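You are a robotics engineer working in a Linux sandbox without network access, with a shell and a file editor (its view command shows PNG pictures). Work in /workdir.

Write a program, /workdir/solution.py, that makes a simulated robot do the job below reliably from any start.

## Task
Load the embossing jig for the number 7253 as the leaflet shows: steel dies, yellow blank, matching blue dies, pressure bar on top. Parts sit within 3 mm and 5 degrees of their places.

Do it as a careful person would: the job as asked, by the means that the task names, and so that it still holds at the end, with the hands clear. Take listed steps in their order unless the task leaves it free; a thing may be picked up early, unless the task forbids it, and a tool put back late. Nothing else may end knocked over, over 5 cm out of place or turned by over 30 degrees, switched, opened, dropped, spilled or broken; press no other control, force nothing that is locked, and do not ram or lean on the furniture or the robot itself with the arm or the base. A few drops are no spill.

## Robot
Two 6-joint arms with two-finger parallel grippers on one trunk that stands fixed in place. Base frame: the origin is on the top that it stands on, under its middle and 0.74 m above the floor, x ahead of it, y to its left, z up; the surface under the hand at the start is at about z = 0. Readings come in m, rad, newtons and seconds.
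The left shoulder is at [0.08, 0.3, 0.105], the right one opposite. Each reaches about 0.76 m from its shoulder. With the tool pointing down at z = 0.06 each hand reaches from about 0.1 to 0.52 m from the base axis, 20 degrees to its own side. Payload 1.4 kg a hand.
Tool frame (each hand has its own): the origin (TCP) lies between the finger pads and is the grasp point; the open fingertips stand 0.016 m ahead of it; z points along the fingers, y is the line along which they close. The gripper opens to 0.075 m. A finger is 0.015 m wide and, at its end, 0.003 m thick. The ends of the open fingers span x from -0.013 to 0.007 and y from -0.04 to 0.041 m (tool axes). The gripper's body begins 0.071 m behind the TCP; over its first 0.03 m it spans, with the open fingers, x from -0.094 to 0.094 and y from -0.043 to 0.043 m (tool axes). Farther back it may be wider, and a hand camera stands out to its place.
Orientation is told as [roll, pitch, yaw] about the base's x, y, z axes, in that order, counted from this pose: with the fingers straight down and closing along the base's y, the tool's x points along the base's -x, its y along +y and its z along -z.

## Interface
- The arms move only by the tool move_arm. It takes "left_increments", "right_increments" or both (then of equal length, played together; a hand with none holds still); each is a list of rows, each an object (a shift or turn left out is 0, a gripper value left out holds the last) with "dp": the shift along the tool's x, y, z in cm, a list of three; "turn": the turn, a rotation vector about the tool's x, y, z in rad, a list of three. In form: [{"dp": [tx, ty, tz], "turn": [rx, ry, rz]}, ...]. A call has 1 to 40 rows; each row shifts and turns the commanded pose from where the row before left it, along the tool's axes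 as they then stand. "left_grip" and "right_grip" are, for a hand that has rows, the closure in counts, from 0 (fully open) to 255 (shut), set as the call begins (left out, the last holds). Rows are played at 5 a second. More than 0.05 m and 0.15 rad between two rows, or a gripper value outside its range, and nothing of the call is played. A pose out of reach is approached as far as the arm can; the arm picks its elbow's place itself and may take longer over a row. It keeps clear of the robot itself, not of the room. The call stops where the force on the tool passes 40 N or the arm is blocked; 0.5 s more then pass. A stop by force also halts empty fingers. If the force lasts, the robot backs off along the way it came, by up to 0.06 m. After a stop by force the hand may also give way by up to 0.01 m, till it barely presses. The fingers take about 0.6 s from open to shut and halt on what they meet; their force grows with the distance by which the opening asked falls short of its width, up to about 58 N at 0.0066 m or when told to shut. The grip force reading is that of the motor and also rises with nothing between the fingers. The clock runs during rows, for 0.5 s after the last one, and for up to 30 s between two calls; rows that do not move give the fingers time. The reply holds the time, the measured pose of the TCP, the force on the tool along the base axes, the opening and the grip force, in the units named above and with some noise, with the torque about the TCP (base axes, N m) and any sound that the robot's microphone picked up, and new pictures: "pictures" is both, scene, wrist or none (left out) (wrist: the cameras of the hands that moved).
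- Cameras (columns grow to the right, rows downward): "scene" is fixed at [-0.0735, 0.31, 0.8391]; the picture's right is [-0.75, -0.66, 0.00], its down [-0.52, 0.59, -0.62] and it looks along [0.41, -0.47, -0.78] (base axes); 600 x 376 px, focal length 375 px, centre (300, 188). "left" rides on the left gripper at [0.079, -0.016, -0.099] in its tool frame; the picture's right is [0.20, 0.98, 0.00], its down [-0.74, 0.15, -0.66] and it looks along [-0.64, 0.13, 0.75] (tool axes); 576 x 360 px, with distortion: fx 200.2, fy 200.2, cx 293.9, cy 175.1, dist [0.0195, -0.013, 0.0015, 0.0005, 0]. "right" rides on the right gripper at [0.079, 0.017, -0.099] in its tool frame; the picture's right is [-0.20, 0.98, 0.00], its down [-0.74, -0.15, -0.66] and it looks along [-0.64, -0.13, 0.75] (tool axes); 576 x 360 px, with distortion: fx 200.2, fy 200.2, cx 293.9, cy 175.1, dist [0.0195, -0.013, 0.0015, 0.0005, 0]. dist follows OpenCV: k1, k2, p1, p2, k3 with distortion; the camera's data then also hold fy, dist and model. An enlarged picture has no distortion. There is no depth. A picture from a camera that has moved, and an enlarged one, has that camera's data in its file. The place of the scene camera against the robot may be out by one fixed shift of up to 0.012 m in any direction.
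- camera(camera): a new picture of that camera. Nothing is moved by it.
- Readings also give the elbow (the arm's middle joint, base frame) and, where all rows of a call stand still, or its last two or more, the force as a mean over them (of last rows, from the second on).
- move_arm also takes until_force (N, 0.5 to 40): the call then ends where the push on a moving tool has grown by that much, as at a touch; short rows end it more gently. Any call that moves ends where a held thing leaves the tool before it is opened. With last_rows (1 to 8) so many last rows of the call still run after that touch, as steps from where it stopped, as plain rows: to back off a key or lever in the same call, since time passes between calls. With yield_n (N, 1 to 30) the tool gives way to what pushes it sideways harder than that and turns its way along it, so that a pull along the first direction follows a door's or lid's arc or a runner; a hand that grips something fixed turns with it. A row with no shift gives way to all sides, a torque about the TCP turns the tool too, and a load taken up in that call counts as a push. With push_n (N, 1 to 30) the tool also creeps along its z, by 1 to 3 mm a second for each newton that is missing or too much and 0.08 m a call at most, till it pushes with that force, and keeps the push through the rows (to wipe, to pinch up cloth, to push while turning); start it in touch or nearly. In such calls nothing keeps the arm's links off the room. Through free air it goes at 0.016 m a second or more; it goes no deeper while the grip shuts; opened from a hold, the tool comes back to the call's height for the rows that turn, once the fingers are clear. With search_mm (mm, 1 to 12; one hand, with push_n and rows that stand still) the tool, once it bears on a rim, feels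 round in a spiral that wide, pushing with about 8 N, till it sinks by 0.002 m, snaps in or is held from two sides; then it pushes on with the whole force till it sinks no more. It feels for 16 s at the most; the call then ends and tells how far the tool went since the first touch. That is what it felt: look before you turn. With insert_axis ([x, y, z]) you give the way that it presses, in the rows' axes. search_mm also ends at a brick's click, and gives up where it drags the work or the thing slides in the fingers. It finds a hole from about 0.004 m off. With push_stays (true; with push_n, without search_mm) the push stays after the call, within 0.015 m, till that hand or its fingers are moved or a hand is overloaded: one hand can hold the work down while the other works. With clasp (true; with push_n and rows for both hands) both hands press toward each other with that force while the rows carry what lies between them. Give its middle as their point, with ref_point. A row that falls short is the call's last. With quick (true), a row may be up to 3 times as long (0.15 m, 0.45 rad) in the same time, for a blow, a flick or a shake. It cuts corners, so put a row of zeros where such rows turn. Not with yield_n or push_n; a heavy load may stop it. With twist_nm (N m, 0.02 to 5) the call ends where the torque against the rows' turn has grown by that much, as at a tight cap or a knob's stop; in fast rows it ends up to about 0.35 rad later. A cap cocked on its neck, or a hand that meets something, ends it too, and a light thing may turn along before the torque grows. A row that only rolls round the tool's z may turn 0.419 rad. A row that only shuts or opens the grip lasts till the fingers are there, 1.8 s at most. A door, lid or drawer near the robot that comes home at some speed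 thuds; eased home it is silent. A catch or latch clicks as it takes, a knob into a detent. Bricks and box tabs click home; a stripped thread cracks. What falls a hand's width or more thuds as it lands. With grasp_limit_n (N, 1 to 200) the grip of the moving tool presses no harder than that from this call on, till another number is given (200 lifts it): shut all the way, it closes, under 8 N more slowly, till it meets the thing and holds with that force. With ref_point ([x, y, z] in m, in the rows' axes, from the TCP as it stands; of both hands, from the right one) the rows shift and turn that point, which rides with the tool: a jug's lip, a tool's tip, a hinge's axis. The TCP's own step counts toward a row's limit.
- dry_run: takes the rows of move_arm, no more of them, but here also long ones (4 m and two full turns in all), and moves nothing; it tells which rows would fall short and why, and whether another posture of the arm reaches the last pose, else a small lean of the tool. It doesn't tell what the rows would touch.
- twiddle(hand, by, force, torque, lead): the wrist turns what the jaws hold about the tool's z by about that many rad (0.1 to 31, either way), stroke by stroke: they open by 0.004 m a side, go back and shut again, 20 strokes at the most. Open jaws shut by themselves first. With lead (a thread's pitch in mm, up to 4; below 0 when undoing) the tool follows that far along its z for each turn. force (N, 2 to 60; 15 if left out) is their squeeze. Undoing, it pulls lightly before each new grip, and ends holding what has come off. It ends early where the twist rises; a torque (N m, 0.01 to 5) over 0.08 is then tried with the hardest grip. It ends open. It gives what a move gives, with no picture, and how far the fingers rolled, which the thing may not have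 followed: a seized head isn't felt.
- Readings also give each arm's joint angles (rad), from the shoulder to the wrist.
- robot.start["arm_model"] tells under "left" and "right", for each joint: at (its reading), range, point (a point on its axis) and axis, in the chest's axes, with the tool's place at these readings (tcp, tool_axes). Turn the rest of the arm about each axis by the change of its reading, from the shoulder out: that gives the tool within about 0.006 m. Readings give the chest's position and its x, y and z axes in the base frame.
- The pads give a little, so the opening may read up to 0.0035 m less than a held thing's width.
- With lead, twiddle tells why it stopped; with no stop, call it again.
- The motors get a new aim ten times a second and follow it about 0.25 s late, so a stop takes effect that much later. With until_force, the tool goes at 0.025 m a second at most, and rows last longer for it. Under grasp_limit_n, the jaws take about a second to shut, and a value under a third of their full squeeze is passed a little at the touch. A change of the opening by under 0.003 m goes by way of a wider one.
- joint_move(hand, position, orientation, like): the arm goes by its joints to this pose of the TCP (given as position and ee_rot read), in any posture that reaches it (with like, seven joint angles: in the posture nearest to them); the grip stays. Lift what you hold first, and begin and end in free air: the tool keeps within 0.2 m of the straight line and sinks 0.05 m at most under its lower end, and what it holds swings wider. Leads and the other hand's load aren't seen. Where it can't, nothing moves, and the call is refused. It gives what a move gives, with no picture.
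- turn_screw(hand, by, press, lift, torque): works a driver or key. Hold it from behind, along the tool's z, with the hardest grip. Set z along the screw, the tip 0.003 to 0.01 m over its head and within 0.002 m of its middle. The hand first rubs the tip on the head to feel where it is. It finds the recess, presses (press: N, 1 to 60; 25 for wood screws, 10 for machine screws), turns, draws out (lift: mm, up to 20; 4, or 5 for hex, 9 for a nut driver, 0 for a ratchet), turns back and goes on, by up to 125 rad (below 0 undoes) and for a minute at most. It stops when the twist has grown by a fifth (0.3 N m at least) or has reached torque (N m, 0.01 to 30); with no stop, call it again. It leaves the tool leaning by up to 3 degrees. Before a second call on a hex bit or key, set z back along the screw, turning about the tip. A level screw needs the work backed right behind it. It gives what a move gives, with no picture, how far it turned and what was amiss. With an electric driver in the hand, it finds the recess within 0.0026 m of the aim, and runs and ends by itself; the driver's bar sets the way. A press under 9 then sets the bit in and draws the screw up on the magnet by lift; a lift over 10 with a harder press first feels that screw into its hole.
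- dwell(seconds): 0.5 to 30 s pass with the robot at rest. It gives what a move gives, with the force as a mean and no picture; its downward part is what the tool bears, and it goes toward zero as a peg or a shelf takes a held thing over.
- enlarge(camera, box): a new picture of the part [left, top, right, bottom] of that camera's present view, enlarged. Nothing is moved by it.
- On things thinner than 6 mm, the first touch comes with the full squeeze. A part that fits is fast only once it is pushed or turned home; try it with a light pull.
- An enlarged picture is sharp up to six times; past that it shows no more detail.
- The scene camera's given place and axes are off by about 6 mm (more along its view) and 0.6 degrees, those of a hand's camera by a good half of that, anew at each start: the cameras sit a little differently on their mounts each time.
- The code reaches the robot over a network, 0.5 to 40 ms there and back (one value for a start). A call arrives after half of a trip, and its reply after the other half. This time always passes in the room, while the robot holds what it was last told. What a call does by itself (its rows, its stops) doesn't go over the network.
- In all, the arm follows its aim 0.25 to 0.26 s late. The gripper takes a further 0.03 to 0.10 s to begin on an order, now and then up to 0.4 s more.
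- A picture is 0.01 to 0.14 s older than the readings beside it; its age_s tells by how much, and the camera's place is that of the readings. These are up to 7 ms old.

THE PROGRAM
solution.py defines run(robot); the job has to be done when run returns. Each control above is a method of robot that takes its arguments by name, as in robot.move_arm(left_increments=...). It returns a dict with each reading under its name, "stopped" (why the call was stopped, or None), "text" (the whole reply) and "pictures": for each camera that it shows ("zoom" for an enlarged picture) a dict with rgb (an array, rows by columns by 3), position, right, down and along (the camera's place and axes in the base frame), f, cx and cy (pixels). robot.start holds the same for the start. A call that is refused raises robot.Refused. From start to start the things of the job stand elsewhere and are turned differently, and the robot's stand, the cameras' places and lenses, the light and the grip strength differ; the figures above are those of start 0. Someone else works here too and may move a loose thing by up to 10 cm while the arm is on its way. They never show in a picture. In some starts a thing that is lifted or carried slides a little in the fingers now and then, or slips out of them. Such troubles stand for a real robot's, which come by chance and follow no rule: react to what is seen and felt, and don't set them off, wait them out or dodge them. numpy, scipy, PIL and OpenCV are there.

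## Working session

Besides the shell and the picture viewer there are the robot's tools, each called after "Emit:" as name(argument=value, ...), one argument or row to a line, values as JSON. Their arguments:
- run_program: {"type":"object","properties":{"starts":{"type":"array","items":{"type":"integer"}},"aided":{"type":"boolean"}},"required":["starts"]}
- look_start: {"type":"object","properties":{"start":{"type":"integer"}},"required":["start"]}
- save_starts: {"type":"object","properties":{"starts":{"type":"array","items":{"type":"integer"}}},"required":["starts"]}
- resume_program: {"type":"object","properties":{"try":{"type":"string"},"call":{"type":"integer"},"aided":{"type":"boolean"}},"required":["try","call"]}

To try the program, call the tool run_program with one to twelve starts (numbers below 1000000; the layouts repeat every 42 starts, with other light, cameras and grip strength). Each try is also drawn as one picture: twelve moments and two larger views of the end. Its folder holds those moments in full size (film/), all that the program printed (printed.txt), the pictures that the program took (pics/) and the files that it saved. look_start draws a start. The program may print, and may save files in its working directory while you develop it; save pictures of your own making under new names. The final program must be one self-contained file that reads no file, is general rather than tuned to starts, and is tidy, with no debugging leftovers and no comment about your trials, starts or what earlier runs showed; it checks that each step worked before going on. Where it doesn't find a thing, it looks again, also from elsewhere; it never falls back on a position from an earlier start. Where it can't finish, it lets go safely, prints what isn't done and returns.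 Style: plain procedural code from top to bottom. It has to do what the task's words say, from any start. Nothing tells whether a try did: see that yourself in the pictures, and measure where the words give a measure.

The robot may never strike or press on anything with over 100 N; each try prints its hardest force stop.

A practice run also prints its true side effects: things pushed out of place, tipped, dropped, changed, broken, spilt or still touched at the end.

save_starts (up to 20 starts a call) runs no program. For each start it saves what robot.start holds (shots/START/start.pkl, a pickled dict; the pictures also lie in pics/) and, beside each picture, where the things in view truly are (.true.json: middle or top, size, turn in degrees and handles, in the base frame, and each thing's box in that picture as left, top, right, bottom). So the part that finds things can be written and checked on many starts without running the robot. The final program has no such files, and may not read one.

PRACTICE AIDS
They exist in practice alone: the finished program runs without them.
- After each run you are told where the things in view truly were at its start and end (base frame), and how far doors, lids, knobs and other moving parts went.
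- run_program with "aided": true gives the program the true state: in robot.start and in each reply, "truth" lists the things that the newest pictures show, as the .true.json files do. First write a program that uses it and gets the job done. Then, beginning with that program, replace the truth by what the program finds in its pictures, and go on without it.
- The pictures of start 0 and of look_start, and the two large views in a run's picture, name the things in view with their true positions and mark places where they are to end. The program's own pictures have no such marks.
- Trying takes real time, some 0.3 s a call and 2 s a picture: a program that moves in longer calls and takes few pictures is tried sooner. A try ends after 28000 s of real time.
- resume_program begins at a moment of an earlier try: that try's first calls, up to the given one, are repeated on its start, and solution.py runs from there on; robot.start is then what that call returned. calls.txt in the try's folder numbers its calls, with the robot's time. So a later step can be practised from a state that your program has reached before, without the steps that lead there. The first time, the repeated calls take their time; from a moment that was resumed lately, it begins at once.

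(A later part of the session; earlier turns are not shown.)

```bash
cd /workdir/dev; ls; wc src/*.py; cat src/a_geometry.py src/b_vision.py
```

```text
build.sh
dbg.py
e1.py
e2.py
e3.py
e4.py
e5.py
ed.py
fit0.py
k.pkl
k1.py
k2.py
k3.py
k4.py
k5.py
kin.py
ld.py
log010.pkl
mont.py
o1.png
o2.png
opt.py
show.py
sol.py
src
src_v1
src_v2
t1.py
t10.py
t11.py
t2.py
t3.py
t3b.py
t4.py
t5.py
t6.py
t7.py
t8.py
t9.py
u1.py
u10.py
u2.py
u3.py
u4.py
u5.py
u6.py
u7.py
u8.py
u9.py
util.py
v1.py
v2.py
v3.py
v4.py
v5.py
w1.py
w2.py
w3.py
x1.py
  173  1012  7269 src/a_geometry.py
  387  2903 21845 src/b_vision.py
  215  1193  9778 src/c_motion.py
  300  2043 15500 src/d_plan.py
  244  1615 12217 src/e_job.py
  292  1661 13386 src/f_run.py
 1611 10427 79995 total
"""Loads the embossing jig: steel dies, yellow blank, blue dies, pressure bar.

The hand cameras find the things and measure their poses by fitting edge models to the pictures. Each part is
picked up, turned or handed over by way of the table where the arms need that, steered over its pins by sight
and lowered. Lengths are in metres, angles in radians, poses are 4 x 4 matrices in the base frame.
"""
from functools import lru_cache
from itertools import product
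from types import SimpleNamespace

import cv2
import numpy as np
from scipy.spatial.transform import Rotation

# ---------------------------------------------------------------- the things
# A thing's frame has its origin under its middle. A part's x runs across it and its y along it, toward the top
# of the digit. The jig's x runs along it and its y away from the yellow stripe.

NUMBER, DIES = '7253', ('steel', 'blue')
ORDER = ['steel ' + d for d in NUMBER] + ['blank'] + ['blue ' + d for d in NUMBER] + ['bar']
SIZE = {'jig': (0.29, 0.1, 0.016), 'steel': (0.032, 0.068, 0.014), 'blue': (0.032, 0.068, 0.014),
        'blank': (0.045, 0.22, 0.001), 'bar': (0.018, 0.26, 0.014)}
COLOUR = {'jig': 'green', 'steel': 'grey', 'blue': 'blue', 'blank': 'yellow', 'bar': 'red'}
SEAT = {'steel': 0.016, 'blank': 0.032, 'blue': 0.033, 'bar': 0.047}
FEET, BATTEN, RELIEF, PIN_TOP, POST_TOP = 0.005, 0.018, 0.002, 0.045, 0.066
# Holes as (y, radius); pins and posts as (x, y, radius, radius of the tip, top).
HOLES = {'steel': [(0.026, 0.00325), (-0.026, 0.00235)], 'blue': [(0.026, 0.00325), (-0.026, 0.00235)],
         'bar': [(0.117, 0.0055), (-0.117, 0.0055)]}
PINS = [(x, y, radius, tip, PIN_TOP) for x in (-0.075, -0.025, 0.025, 0.075)
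        for y, radius, tip in ((0.026, 0.0027, 0.0017), (-0.026, 0.00175, 0.001))]
PINS += [(x, 0.0, 0.00465, 0.0032, POST_TOP) for x in (-0.117, 0.117)]
# Outlines of the digits, anticlockwise, in tenths of a millimetre.
DIGITS = {
    '7': """102,149 -102,149 -102,100 45,100 2,33 -32,-29 -53,-94 -58,-149 3,-149 7,-103 18,-57 30,-25 52,21
            102,102""",
    '2': """-57,138 -73,127 -87,111 -97,88 -100,69 -44,65 -35,86 -24,99 -7,105 10,105 23,101 34,91 39,78 39,55
            32,38 23,26 3,6 -51,-38 -90,-84 -104,-109 -104,-149 103,-149 103,-104 -33,-104 -19,-79 9,-54 62,-11
            86,19 94,34 98,51 97,87 89,109 81,120 65,134 49,142 20,150 -25,148""",
    '5': """-88,149 -98,-16 -42,-16 -33,-7 -18,1 -9,3 15,1 30,-7 39,-18 46,-38 46,-57 38,-82 26,-94 10,-101
            -11,-102 -32,-95 -41,-86 -50,-68 -106,-73 -101,-95 -93,-110 -76,-128 -47,-143 -17,-150 13,-150
            43,-142 71,-127 88,-109 98,-92 105,-69 106,-28 98,1 85,21 73,32 54,43 26,50 -4,49 -41,34 -36,106
            89,106 89,149""",
    '3': """12,150 -24,147 -56,137 -84,113 -93,98 -99,69 -45,65 -37,86 -25,97 -10,103 3,103 23,98 31,90 38,74
            36,49 22,33 8,27 -31,24 -31,-21 7,-21 32,-31 44,-48 45,-69 39,-86 23,-99 -5,-103 -30,-94 -42,-80
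            -48,-63 -105,-67 -102,-85 -93,-106 -84,-119 -63,-136 -37,-146 -19,-150 29,-148 59,-139 76,-128
            89,-115 103,-80 104,-59 101,-41 88,-19 76,-9 44,5 76,23 87,36 96,63 96,83 84,115 67,132 45,143"""}
DIGITS = {d: np.array([p.split(',') for p in text.split()], float) / 1e4 for d, text in DIGITS.items()}

# ---------------------------------------------------------------- the arms
# Joints: turn of the base, shoulder, elbow, wrist pitch, wrist side tilt, roll.

HANDS = ('left', 'right')
SIDE = {'left': 1, 'right': -1}
BASE = {hand: np.array([0.06, 0.3 * SIDE[hand], 0.105]) for hand in HANDS}
SHOULDER, UPPER_ARM, FOREARM, KINK, WRIST = 0.02, 0.264, np.hypot(0.245, 0.06), np.arctan2(0.06, 0.245), 0.074
TOOL = np.array([0.044, 0.0, 0.1663])
LIMITS = np.array([[-2.58, 2.58], [-1.536, 2.059], [KINK + 0.15, 3.054], [-1.536, 1.536], [-1.535, 1.535],
                   [-2.059, 2.059]])
DOWN = np.diag([-1.0, 1.0, -1.0])
FRICTION = np.radians([0.08, 0.42, 0.45, 0.17, 0.14, 0.15])
OPEN = 0.075


def rotation(vector):
    return cv2.Rodrigues(np.asarray(vector, float).reshape(3, 1))[0]


def turn_of(matrix):
    return Rotation.from_matrix(matrix[:3, :3]).as_rotvec()


def rx(angle):
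    return rotation([angle, 0, 0])


def ry(angle):
    return rotation([0, angle, 0])


def rz(angle):
    return rotation([0, 0, angle])


def pose(axes=np.eye(3), place=(0, 0, 0)):
    result = np.eye(4)
    result[:3, :3], result[:3, 3] = axes, place
    return result


def inverse(frame):
    return pose(frame[:3, :3].T, -frame[:3, :3].T @ frame[:3, 3])


def apply(frame, points):
    return np.asarray(points, float) @ frame[:3, :3].T + frame[:3, 3]


def shifted(frame, shift):
    return pose(frame[:3, :3], frame[:3, 3] + shift)


def raised(frame, height):
    return shifted(frame, [0, 0, height])


def distance(a, b):
    return np.linalg.norm(a[:3, 3] - b[:3, 3])


def yaw_of(frame):
    return np.arctan2(frame[1, 0], frame[0, 0])


def tilt_of(frame):
    return np.arccos(np.clip(frame[2, 2], -1, 1))


def lying(x, y, z, yaw):
    return pose(rz(yaw), [x, y, z])


def wrap(angle):
    return (angle + np.pi) % (2 * np.pi) - np.pi


def unit(vectors):
    return vectors / (np.linalg.norm(vectors, axis=-1, keepdims=True) + 1e-12)


def ramp(value, zero, one):
    return np.clip((value - zero) / (one - zero), 0, 1)


def kind_of(name):
    return name.split()[0]


def corners(name, margin=0.0):
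    width, length, height = SIZE[kind_of(name)]
    return np.array(list(product((-width / 2 - margin, width / 2 + margin),
                                 (-length / 2 - margin, length / 2 + margin), (0, height))))


def slots(name):
    """The poses in the jig's frame that are right for a part."""
    kind = kind_of(name)
    if kind in DIES:
        return [lying(0.05 * (NUMBER.index(name[-1]) - 1.5), 0, SEAT[kind], 0)]
    return [lying(0, -0.0004 if kind == 'blank' else 0, SEAT[kind], yaw) for yaw in (np.pi / 2, -np.pi / 2)]


def forward(hand, joints):
    base, shoulder, elbow, wrist, side, roll = joints
    forearm, pitch = shoulder + elbow - KINK, shoulder + elbow + wrist - np.pi
    out = SHOULDER + UPPER_ARM * np.sin(shoulder) + FOREARM * np.sin(forearm) - WRIST * np.sin(pitch)
    up = UPPER_ARM * np.cos(shoulder) + FOREARM * np.cos(forearm) - WRIST * np.cos(pitch)
    axes = rz(base) @ ry(pitch) @ rx(side) @ rz(roll) @ DOWN
    return pose(axes, BASE[hand] + [out * np.cos(base), out * np.sin(base), up] + axes @ TOOL)


def joints_for(hand, tool):
    """The joints for a tool pose; beyond its reach the arm is stretched toward it."""
    wrist = tool[:3, 3] - tool[:3, :3] @ TOOL - BASE[hand]
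    base = np.arctan2(wrist[1], wrist[0])
    axes = rz(-base) @ tool[:3, :3] @ DOWN
    side, pitch = -np.arcsin(np.clip(axes[1, 2], -1, 1)), np.arctan2(axes[0, 2], axes[2, 2])
    out, up = np.hypot(wrist[0], wrist[1]) - SHOULDER + WRIST * np.sin(pitch), wrist[2] + WRIST * np.cos(pitch)
    bend = np.arccos(np.clip((out ** 2 + up ** 2 - UPPER_ARM ** 2 - FOREARM ** 2) / (2 * UPPER_ARM * FOREARM), -1, 1))
    shoulder = np.arctan2(out, up) - np.arctan2(FOREARM * np.sin(bend), UPPER_ARM + FOREARM * np.cos(bend))
    return np.array([base, shoulder, bend + KINK, np.pi + pitch - shoulder - bend - KINK, side,
                     np.arctan2(axes[1, 0], axes[1, 1])])


# ---------------------------------------------------------------- pictures

def picture_pose(picture):
    u, _, vt = np.linalg.svd(np.array([picture['right'], picture['down'], picture['along']], float).T)
    return pose(u @ vt, picture['position'])


def make_view(picture, camera_pose, cast):
    """A picture with its camera and a map for each colour; the table sets the white balance, kept in cast."""
    rgb = picture['rgb'].astype(np.float32)
    log = np.log(cv2.GaussianBlur(rgb, (0, 0), 0.7) + 6)
    u, v, light = log[..., 0] - log[..., 1], log[..., 2] - log[..., 1], log.mean(2)
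    wood = (u > 0.15) & (u < 0.6) & (v < -0.15) & (v > -0.65) & (log[..., 1] > 3.6)
    if wood.mean() > 0.3:
        cast[:] = np.clip([np.median(u[wood]) - 0.33, np.median(v[wood]) + 0.38], -0.1, 0.1)
    u, v = u - cast[0], v - cast[1]
    light = light - (np.median(light[wood]) if wood.mean() > 0.08 else np.log(100))
    neutral = ramp(np.maximum(abs(u - 0.02), abs(v + 0.03)), 0.22, 0.13)
    maps = {'green': ramp(-u - v, 0.1, 0.24) * ramp(u, 0.14, 0.02) * ramp(v, -0.7, -0.55),
            'yellow': ramp(v, -0.6, -0.85) * ramp(u, 0.5, 0.38) * ramp(light, -0.35, -0.1),
            'red': ramp(u + 0.85 * v, 0.18, 0.4) * ramp(u, 0.3, 0.45),
            'blue': ramp(v - u, 0.25, 0.55),
            'grey': neutral * ramp(light, 0.5, 0.25),
            'white': neutral * ramp(light, 0.15, 0.45),
            'table': ramp(u, 0.14, 0.22) * ramp(v, -0.14, -0.24) * ramp(v, -0.8, -0.65) * ramp(u + 0.85 * v, 0.3, 0.18)}
    return SimpleNamespace(rgb=rgb, maps={name: m.astype(np.float32) for name, m in maps.items()}, pose=camera_pose,
                           f=picture['f'], centre=np.array([picture['cx'], picture['cy']]),
                           clear=np.ones(rgb.shape[:2], np.float32))


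def project(view, points):
    local = (np.asarray(points) - view.pose[:3, 3]) @ view.pose[:3, :3]
    return view.f * local[..., :2] / np.maximum(local[..., 2:], 1e-3) + view.centre


def sample(image, pixels):
    at = np.clip(pixels - 0.5, -1e4, 1e4).astype(np.float32)
    return cv2.remap(image, at[..., 0], at[..., 1], cv2.INTER_LINEAR)


def cover(view, points):
    """Marks what a convex body hides in the picture."""
    local = (points - view.pose[:3, 3]) @ view.pose[:3, :3]
    pixels = np.clip(project(view, points[local[:, 2] > 0.005]), -2e4, 2e4).astype(np.int32)
    if len(pixels) > 2:
        cv2.fillConvexPoly(view.clear, cv2.convexHull(pixels), 0)


def cover_hand(view, tool, opening):
    """Marks what the fingers and the gripper's body hide. A finger's front edge stands back from its pad."""
    sections = [(0.0165, -0.009, 0.0075, 0.0045, 0), (-0.005, -0.016, 0.010, 0.008, 0),
                (-0.052, -0.04, 0.015, 0.026, 0.003), (-0.078, -0.09, 0.015, 0.026, 0.0035)]
    for side, pair in product((-1, 1), zip(sections, sections[1:])):
        cover(view, apply(tool, [(x, side * (opening / 2 + y), z) for z, back, front, thick, recess in pair
                                 for x, y in ((back, 0), (back, thick), (front, recess), (front, thick))]))
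    cover(view, apply(tool, list(product((-0.09, 0.02), (-0.05, 0.05), (-0.073, -0.16)))))


# ---------------------------------------------------------------- edge models and their fit

def trace(polygon, z, step, trim=0.0):
    """Points along an anticlockwise polygon, with their outward normals."""
    points, normals = [], []
    for a, b in zip(polygon, np.roll(polygon, -1, 0)):
        length, along = np.linalg.norm(b - a) - 2 * trim, unit(b - a)
        count = max(1, round(length / step))
        for s in trim + (np.arange(count) + 0.5) / count * length:
            points.append([*(a + along * s), z])
            normals.append([along[1], -along[0], 0])
    return np.array(points), np.array(normals)


def rectangle(width, length):
    return np.array([(-1, -1), (1, -1), (1, 1), (-1, 1)]) * [width / 2, length / 2]


@lru_cache(None)
def outlines(name):
    kind = kind_of(name)
    width, length, height = SIZE[kind]
    lines = {'top': trace(rectangle(width, length), height, 0.002 if kind in DIES else 0.003, 0.004)}
    if kind == 'jig':
        lines['stripe'] = trace(rectangle(0.2, 0.006) + [0, -0.045], height, 0.003, 0.001)
    if kind in HOLES:
        ring = np.array([[np.cos(a), np.sin(a), 0] for a in np.arange(20) * np.pi / 10])
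        lines['holes'] = (np.vstack([[0, y, height] + radius * ring for y, radius in HOLES[kind]]),
                          np.vstack([-ring, -ring]))
    if kind == 'steel':
        lines['digit'] = trace(DIGITS[name[-1]], height + RELIEF, 0.0015)
    if kind == 'blue':
        points, normals = trace(DIGITS[name[-1]], height, 0.0015, 0.0002)
        lines['digit'] = (points + 0.00095 * normals, -normals)
    return lines


def edges(name, eye, pinned=False):
    """What a thing shows to an eye in its frame: (points, tangents, normals away from the colour, colour, rule)."""
    kind, lines = kind_of(name), outlines(name)
    colour, rounding = COLOUR[kind], 0.0012 if kind == 'jig' else 0.0

    def flat(points, normals, shade, rule):
        return points, np.cross([0, 0, 1], normals), normals, shade, rule

    points, normals = lines['top']
    near, tangents = ((eye - points) * normals).sum(1) > 0, np.cross([0, 0, 1], normals)
    rim = points - rounding * (normals + [0, 0, 1])
    rim[near, 2] = 0.6 * rounding
    out = unit(np.cross(tangents, rim - eye))
    out *= np.sign((out * (normals + np.outer(np.where(near, -1, 1), [0, 0, 1]))).sum(1))[:, None]
    rim += rounding * out
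    found = [(rim[part], tangents[part], out[part], colour, rule) for part, rule in ((~near, 'rim'), (near, 'foot'))]
    apart = ((eye - points) * normals).sum(1) * SIZE[kind][2] > 0.002 * np.linalg.norm(eye - points, axis=1)
    found.append(flat((points - 0.3 * rounding * (normals + [0, 0, 1]))[apart], normals[apart], colour, 'crease'))
    if kind == 'jig':
        found.append(flat(*lines['stripe'], 'yellow', 'rim'))
    if kind in HOLES and not pinned:
        found.append(flat(*lines['holes'], colour, 'hole'))
    if kind == 'blue':
        found.append(flat(*lines['digit'], colour, 'hole'))
    if kind == 'steel':
        points, normals = lines['digit']
        far = ((eye - points) * normals).sum(1) < 0.1 * eye[2]
        found.append(flat(points[far], normals[far], 'white', 'rim'))
    return found


def hidden(points, eye, name, frame):
    """Which points a part at this frame hides from the eye."""
    box = corners(name, 0.0015)
    start, end = apply(inverse(frame), points), apply(inverse(frame), eye)
    times = (np.array([box.min(0), box.max(0) + [0, 0, 0.001]])[:, None] - start) / (end - start + 1e-9)
    return np.maximum(times.min(0).max(1), 0) < np.minimum(times.max(0).min(1), 1)


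def seek(view, pixels, normals, colour, rule, reach):
    """How far along its normal each edge lies in the picture, and how sure that is."""
    steps = np.arange(-np.ceil(reach) - 4, np.ceil(reach) + 4.01, 0.5)
    at = pixels[:, None] + normals[:, None] * steps[None, :, None]
    rgb, member = sample(view.rgb, at), sample(view.maps[colour], at)
    inner, outer, light = member[:, 3:-13], member[:, 13:-3], rgb.mean(2) + 8
    slope, drop = np.linalg.norm(rgb[:, 9:-7] - rgb[:, 7:-9], axis=2), np.log(light[:, 4:-12] / light[:, 12:-4])
    if rule == 'hole':
        likely = np.maximum(inner, ramp(drop, 0.5, 1) * 0.6) * ramp(drop, 0.05, 0.3)
    elif rule == 'crease':
        likely = inner * ramp(abs(drop), 0.03, 0.2)
    elif (colour, rule) == ('grey', 'foot'):
        likely = ramp(-drop, 0.05, 0.3) * (1 - outer)
    else:
        likely = inner * (1 - outer)
    if reach < 3.5 and rule in ('rim', 'foot'):
        likely = np.maximum(likely, 0.4)
    steps, contrast = steps[8:-8], slope / (light[:, 8:-8] + 20)
    peak = np.zeros(slope.shape, bool)
    peak[:, 1:-1] = (slope[:, 1:-1] >= slope[:, :-2]) & (slope[:, 1:-1] > slope[:, 2:]) & (contrast[:, 1:-1] > 0.03)
    score = peak * likely * np.sqrt(np.minimum(contrast, 0.5)) * np.exp(-0.7 * (steps / reach) ** 2)
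    row, best = np.arange(len(score)), np.clip(score.argmax(1), 2, len(steps) - 3)
    hump = np.stack([slope[row, best + d] for d in range(-2, 3)], 1)
    hump = np.maximum(hump - 0.5 * hump[:, 2:3], 0) + 1e-9
    sure = (score[row, best] > 0) * likely[row, best] * ramp(contrast[row, best], 0.02, 0.12)
    return steps[best] + 0.5 * hump @ np.arange(-2, 3) / hump.sum(1), sure


def visible(view, points, screens):
    seen = sample(view.clear, project(view, points)[None])[0] > 0.99
    for name, frame in screens.items():
        if name != 'jig' and seen.any():
            seen &= ~hidden(points, view.pose[:3, 3], name, frame)
    return seen


def slopes_at(view, points, across, frame):
    """How far points of a thing move along these directions of the picture as it is shifted and turned."""
    local = (points - view.pose[:3, 3]) @ view.pose[:3, :3]
    shift = np.c_[across, -(across * local[:, :2]).sum(1) / local[:, 2]] * view.f / local[:, 2:] @ view.pose[:3, :3].T
    return np.c_[shift, np.cross(points - frame[:3, 3], shift)]


def pin_rows(view, frame, reach, screens):
    """Rows like those of the edges, for the bright tops of the jig's pins and posts."""
    eye, rows = apply(inverse(frame), view.pose[:3, 3]), [np.zeros((0, 9))]
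    for x, y, radius, tip, top in PINS:
        centre, slant = apply(frame, [[x, y, top]]), (eye[:2] - [x, y]) / (eye[2] - top)
        scale, step = view.f / np.linalg.norm(centre - view.pose[:3, 3]), radius / 6
        if np.linalg.norm(slant) > 1.8 or radius * scale < 2.5 or not visible(view, centre, screens)[0]:
            continue
        span, cell = min(max(reach / scale, 0.0015), 0.012), ground((0, 0), (12 * step,) * 2, step, 0)[..., :2]
        shaft = np.min([np.linalg.norm(cell - slant * depth, axis=2) for depth in np.arange(1, 8) * radius], 0) - radius
        cap = np.linalg.norm(cell, axis=2) - tip
        ring = (np.minimum(shaft, cap) > step) & (cap < 5 * step) & (cell @ unit(slant) < tip)
        grid = apply(frame, ground((x, y), (span + 12 * step,) * 2, step, top))
        match = cv2.matchTemplate(np.log(sample(view.rgb, project(view, grid)).min(2) + 20),
                                  np.float32((cap < 0) / (cap < 0).sum() - ring / ring.sum()), cv2.TM_CCORR)
        grid = grid[12:-12, 12:-12]
        score = match * np.exp(-0.3 * (np.linalg.norm(grid - centre, axis=2) / span) ** 2)
        peak = np.maximum(score - 0.9 * score.max(), 0) + 1e-9
        offset = project(view, np.tensordot(peak, grid, 2) / peak.sum()) - project(view, centre[0])
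        loose = max(1, 0.0012 * scale / reach)
        rows.append(np.c_[slopes_at(view, centre[[0, 0]], np.eye(2), frame) / loose / 2, offset / loose / 2,
                          [ramp(match.max(), 0.1, 0.35)] * 2, [20, 20]])
    return np.vstack(rows)


def edge_rows(view, name, frame, reach, riders, screens):
    """For each visible edge point: how a motion of the thing shifts it in the picture, its offset, its weight."""
    pieces = {name: frame, **{part: frame @ seat for part, seat in riders.items()}}
    rows = [pin_rows(view, frame, reach, {**pieces, **screens}) if name == 'jig' else np.zeros((0, 9))]
    for piece, where in pieces.items():
        others = {other: there for other, there in {**pieces, **screens}.items() if other != piece}
        for points, tangents, normals, colour, rule in edges(piece, apply(inverse(where), view.pose[:3, 3]), piece != name):
            seen = visible(view, apply(where, points), others) if len(points) else []
            if not any(seen):
                continue
            world, axes = apply(where, points[seen]), where[:3, :3].T
            pixels = project(view, world)
            along = unit(project(view, world + 1e-4 * tangents[seen] @ axes) - pixels)
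            across = np.c_[along[:, 1], -along[:, 0]]
            across *= np.sign(((project(view, world + 1e-4 * normals[seen] @ axes) - pixels) * across).sum(1))[:, None]
            rows.append(np.c_[slopes_at(view, world, across, frame), np.transpose(seek(view, pixels, across, colour, rule, reach)),
                              np.full(len(world), 0.5 if rule == 'foot' or (rule, piece) == ('crease', 'jig') else 1)])
    return np.vstack(rows)


def fit(views, name, guess, spread, doubt, riders={}, screens={}):
    """The pose near the guess at which a thing's edges lie on those in the pictures.

    spread is how far it may be shifted along and turned about the guess's axes, doubt how far its edges may be.
    riders are parts that sit on the thing (in its frame), screens are parts that may hide it.
    """
    frame, axes = guess.copy(), np.kron(np.eye(2), guess[:3, :3])
    prior = axes @ np.diag(1 / np.square(spread)) @ axes.T
    scales = [view.f / np.linalg.norm(view.pose[:3, 3] - guess[:3, 3]) for view in views]
    for level in doubt * 0.65 ** np.arange(int(np.log(doubt * max(scales) / 2) / np.log(1 / 0.65)) + 3):
        reaches = [np.clip(level * scale, 2, 40) for scale in scales]
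        blocks = [edge_rows(view, name, frame, reach, riders, screens) for view, reach in zip(views, reaches)]
        rows, reach = np.vstack(blocks), np.repeat(reaches, [len(block) for block in blocks])
        if len(rows) < 30:
            return SimpleNamespace(pose=guess, quality=0.0)
        slopes, offsets, sure, worth = rows[:, :6], *rows[:, 6:].T
        done, step = np.r_[frame[:3, 3] - guess[:3, 3], turn_of(frame[:3, :3] @ guess[:3, :3].T)], np.zeros(6)
        for width in (0.6, 0.4, 0.3, 0.2, 0.2):
            weight = sure * worth / (1 + ((offsets - slopes @ step) / (width * reach)) ** 2) ** 2 * 4 / reach ** 2
            information = slopes.T @ (slopes * weight[:, None])
            step = np.linalg.solve(information + prior, slopes.T @ (weight * offsets) - prior @ done)
        frame = pose(rotation(step[3:]) @ frame[:3, :3], frame[:3, 3] + step[:3])
    good = (sure > 0.2) & (abs(offsets - slopes @ step) < 1)
    return SimpleNamespace(pose=frame, quality=np.average(good, weights=np.minimum(worth, 8)), count=good.sum(),
                           error=np.linalg.inv(information + np.eye(6)))


# ---------------------------------------------------------------- finding things in a picture

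def ground(centre, half, step, z):
    """A grid of points on a level plane; its rows run along y and its columns along x."""
    x, y = (c + np.arange(-round(h / step), round(h / step) + 1) * step for c, h in zip(centre, half))
    return np.dstack([*np.meshgrid(x, y), np.full((len(y), len(x)), z)])


def disc(diameter):
    return cv2.getStructuringElement(cv2.MORPH_ELLIPSE, (diameter | 1,) * 2)


def overhead(view, image, grid):
    """An image of the view as it lies on the grid, without what is hidden or seen too flat."""
    rays = grid - view.pose[:3, 3]
    steep = -rays[..., 2] > 0.3 * np.linalg.norm(rays, axis=2)
    return sample(image * view.clear, project(view, grid)) * steep


def long_guesses(view, name, z):
    """Poses of the patches that have the colour and the size of the jig, the blank or the bar."""
    grid = ground((0.4, 0), (0.6, 1.0), 0.002, z + SIZE[name][2] / 2)
    patch = (overhead(view, view.maps[COLOUR[name]], grid) > 0.5).astype(np.uint8)
    patch = cv2.morphologyEx(patch, cv2.MORPH_CLOSE, disc(9))
    guesses, (short, long) = [], sorted(SIZE[name][:2])
    for contour in cv2.findContours(patch, cv2.RETR_EXTERNAL, cv2.CHAIN_APPROX_SIMPLE)[0]:
        (x, y), (a, b), angle = cv2.minAreaRect(grid[contour[:, 0, 1], contour[:, 0, 0], :2].astype(np.float32))
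        if 0.8 < max(a, b) / long < 1.3 and 0.7 * short < min(a, b) < 1.25 * short + 0.025:
            yaw = np.radians(angle) + (0 if (a > b) == (name == 'jig') else np.pi / 2)
            guesses += [lying(x, y, z, yaw + flip) for flip in ((0, np.pi) if name == 'jig' else (0,))]
    return guesses


def turned_patch(polygon, degrees, step, half):
    """A picture, 2 * half + 1 pixels wide, of a polygon turned about its middle."""
    points = polygon @ rz(np.radians(degrees))[:2, :2].T / step + half
    return cv2.fillPoly(np.zeros((2 * half + 1,) * 2, np.float32), [np.round(points * 16).astype(np.int32)], 1.0, shift=4)


def die_spots(view, kind):
    """Places within the arms' reach where a patch of a die's size and colour lies on the bare table."""
    grid, maps = ground((0.42, 0), (0.42, 1.05), 0.003, 0.012), view.maps
    shade = np.minimum(maps['grey'] + maps['white'], 1) if kind == 'steel' else maps['blue']
    body, table, score = overhead(view, shade, grid), overhead(view, maps['table'], grid), 0
    for degrees in range(0, 180, 15):
        top, gap, wide = (turned_patch(rectangle(0.026 + more, 0.06 + more), degrees, 0.003, 20)
                          for more in (0, 0.024, 0.04))
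        around = cv2.filter2D(table, -1, (wide - gap) / (wide - gap).sum())
        score = np.maximum(score, cv2.filter2D(body, -1, top / top.sum()) * ramp(around, 0.5, 0.85))
    score *= np.min([np.linalg.norm(grid[..., :2] - base[:2], axis=2) for base in BASE.values()], 0) < 0.8
    score, spots = score * (score >= cv2.dilate(score, disc(13))), []
    while score.max() > 0.35 and len(spots) < 6:
        spots.append(grid.reshape(-1, 3)[score.argmax()] * [1, 1, 0])
        score *= np.linalg.norm(grid - spots[-1], axis=2) > 0.04
    return spots


def pattern_size(kind):
    """The size of a pixel of a thing's pattern, and how many of them lie on each side of its middle."""
    step = 0.001 if kind in DIES else 0.002
    return step, round(np.hypot(*SIZE[kind][:2]) / 2 / step) + 6


@lru_cache(None)
def pattern(name, degrees):
    """A picture of a thing's top: high on its body, low around it and on a die's digit."""
    kind = kind_of(name)
    (step, half), (width, length, _) = pattern_size(kind), SIZE[kind]
    top, mask = (turned_patch(rectangle(width + more, length + more), degrees, step, half) for more in (-step, 12 * step))
    if kind in DIES:
        top -= turned_patch(DIGITS[name[-1]], degrees, step, half) * (2 if kind == 'steel' else 1.5)
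    top = cv2.GaussianBlur(top, (0, 0), 1.0)
    top = (top - top[mask > 0].mean()) * mask
    return top / np.linalg.norm(top)


def best_match(view, names, guess, reach, turns, others={}):
    """(score, name, pose) for the name, shift and turn (in degrees) of the guess that match the picture best.

    others are known parts of the same colour; they count for less.
    """
    kind, eye = kind_of(names[0]), view.pose[:3, 3]
    step, half = pattern_size(kind)
    grid = ground((0, 0), (reach + half * step,) * 2, step, SIZE[kind][2] + (kind == 'steel') * RELIEF / 2)
    world, grid = apply(guess, grid), grid[half:-half, half:-half, :2]
    face = overhead(view, view.maps[COLOUR[kind]], world)
    if kind == 'blue':
        blue = overhead(view, view.rgb[..., 2], world)
        top = np.percentile(blue[face > 0.5], 70) if (face > 0.5).any() else 255
        face = face * ramp(blue, 0.4 * top + 1, 0.9 * top + 2)
    else:
        face = face - overhead(view, view.maps['white' if kind == 'steel' else 'table'], world)
    for other, frame in others.items():
        face[hidden(2 * world.reshape(-1, 3) - eye, eye, other, frame).reshape(face.shape)] *= 0.4
    ranked, near = [], 1 - 1.5 * np.linalg.norm(grid, axis=2)
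    for name, degrees in product(names, turns):
        match = near * cv2.matchTemplate(face.astype(np.float32), pattern(name, degrees), cv2.TM_CCORR)
        ranked.append((match.max(), name, degrees, *grid.reshape(-1, 2)[match.argmax()]))
    score, name, degrees, x, y = max(ranked)
    return score, name, guess @ lying(x, y, 0, np.radians(degrees))


def read_digit(view, kind, frame):
    """(agreement, name, pose) of the digit that a die at this pose shows, upright or upside down."""
    grid, readings = ground((0, 0), (0.013, 0.018), 0.0005, 0.0155 if kind == 'steel' else 0.014), []
    for digit, flip in product(NUMBER, (0, np.pi)):
        turned = frame @ pose(rz(flip))
        pixels = project(view, apply(turned, grid))
        seen = sample(view.clear, pixels) > 0.99
        shape = cv2.fillPoly(np.zeros(grid.shape[:2], np.float32),
                             [np.round((DIGITS[digit] + [0.013, 0.018]) * 2000).astype(np.int32)], 1.0)
        if kind == 'blue':
            shape = -cv2.dilate(shape, disc(5))
        light, shape = sample(view.rgb[..., 2], pixels)[seen], cv2.GaussianBlur(shape, (0, 0), 1.5)[seen]
        agreement = unit(light - light.mean()) @ unit(shape - shape.mean()) if seen.mean() > 0.6 else 0.0
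        readings.append((agreement, f'{kind} {digit}', turned))
    return max(readings, key=lambda reading: reading[0])


def fingertip(view, point):
    """The direction, in the camera's axes, of a fingertip that shows against the table near this point."""
    size = int(0.016 * view.f / np.linalg.norm(point - view.pose[:3, 3]))
    left, top = np.maximum(project(view, point) - size, 0).astype(int)
    window = np.s_[top:top + 2 * size, left:left + 2 * size]
    table, warmth = view.maps['table'][window] > 0.5, view.rgb[window][..., 0] - view.rgb[window][..., 2]
    if table.mean() < 0.4:
        return None
    cool = cv2.resize(warmth, None, fx=4, fy=4, interpolation=cv2.INTER_CUBIC) < 0.55 * np.median(warmth[table])
    labels = cv2.connectedComponents(cool.astype(np.uint8))[1]
    rows, columns = np.nonzero(labels == 1 + np.bincount(labels[-1], minlength=2)[1:].argmax())
    millimetre = size / 4
    widths = [np.sum(rows == rows.min(initial=10000) + int(depth * millimetre)) / millimetre for depth in (1, 4, 7)]
    if not (1.5 < widths[0] < 4 and 3 < widths[1] < 8 and 5 < widths[2] < 12):
        return None
    pixel = [left + (columns[rows < rows.min() + 1.3 * millimetre].mean() + 0.5) / 4, top + rows.min() / 4]
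    return unit(np.r_[(pixel - view.centre) / view.f, 1])
```

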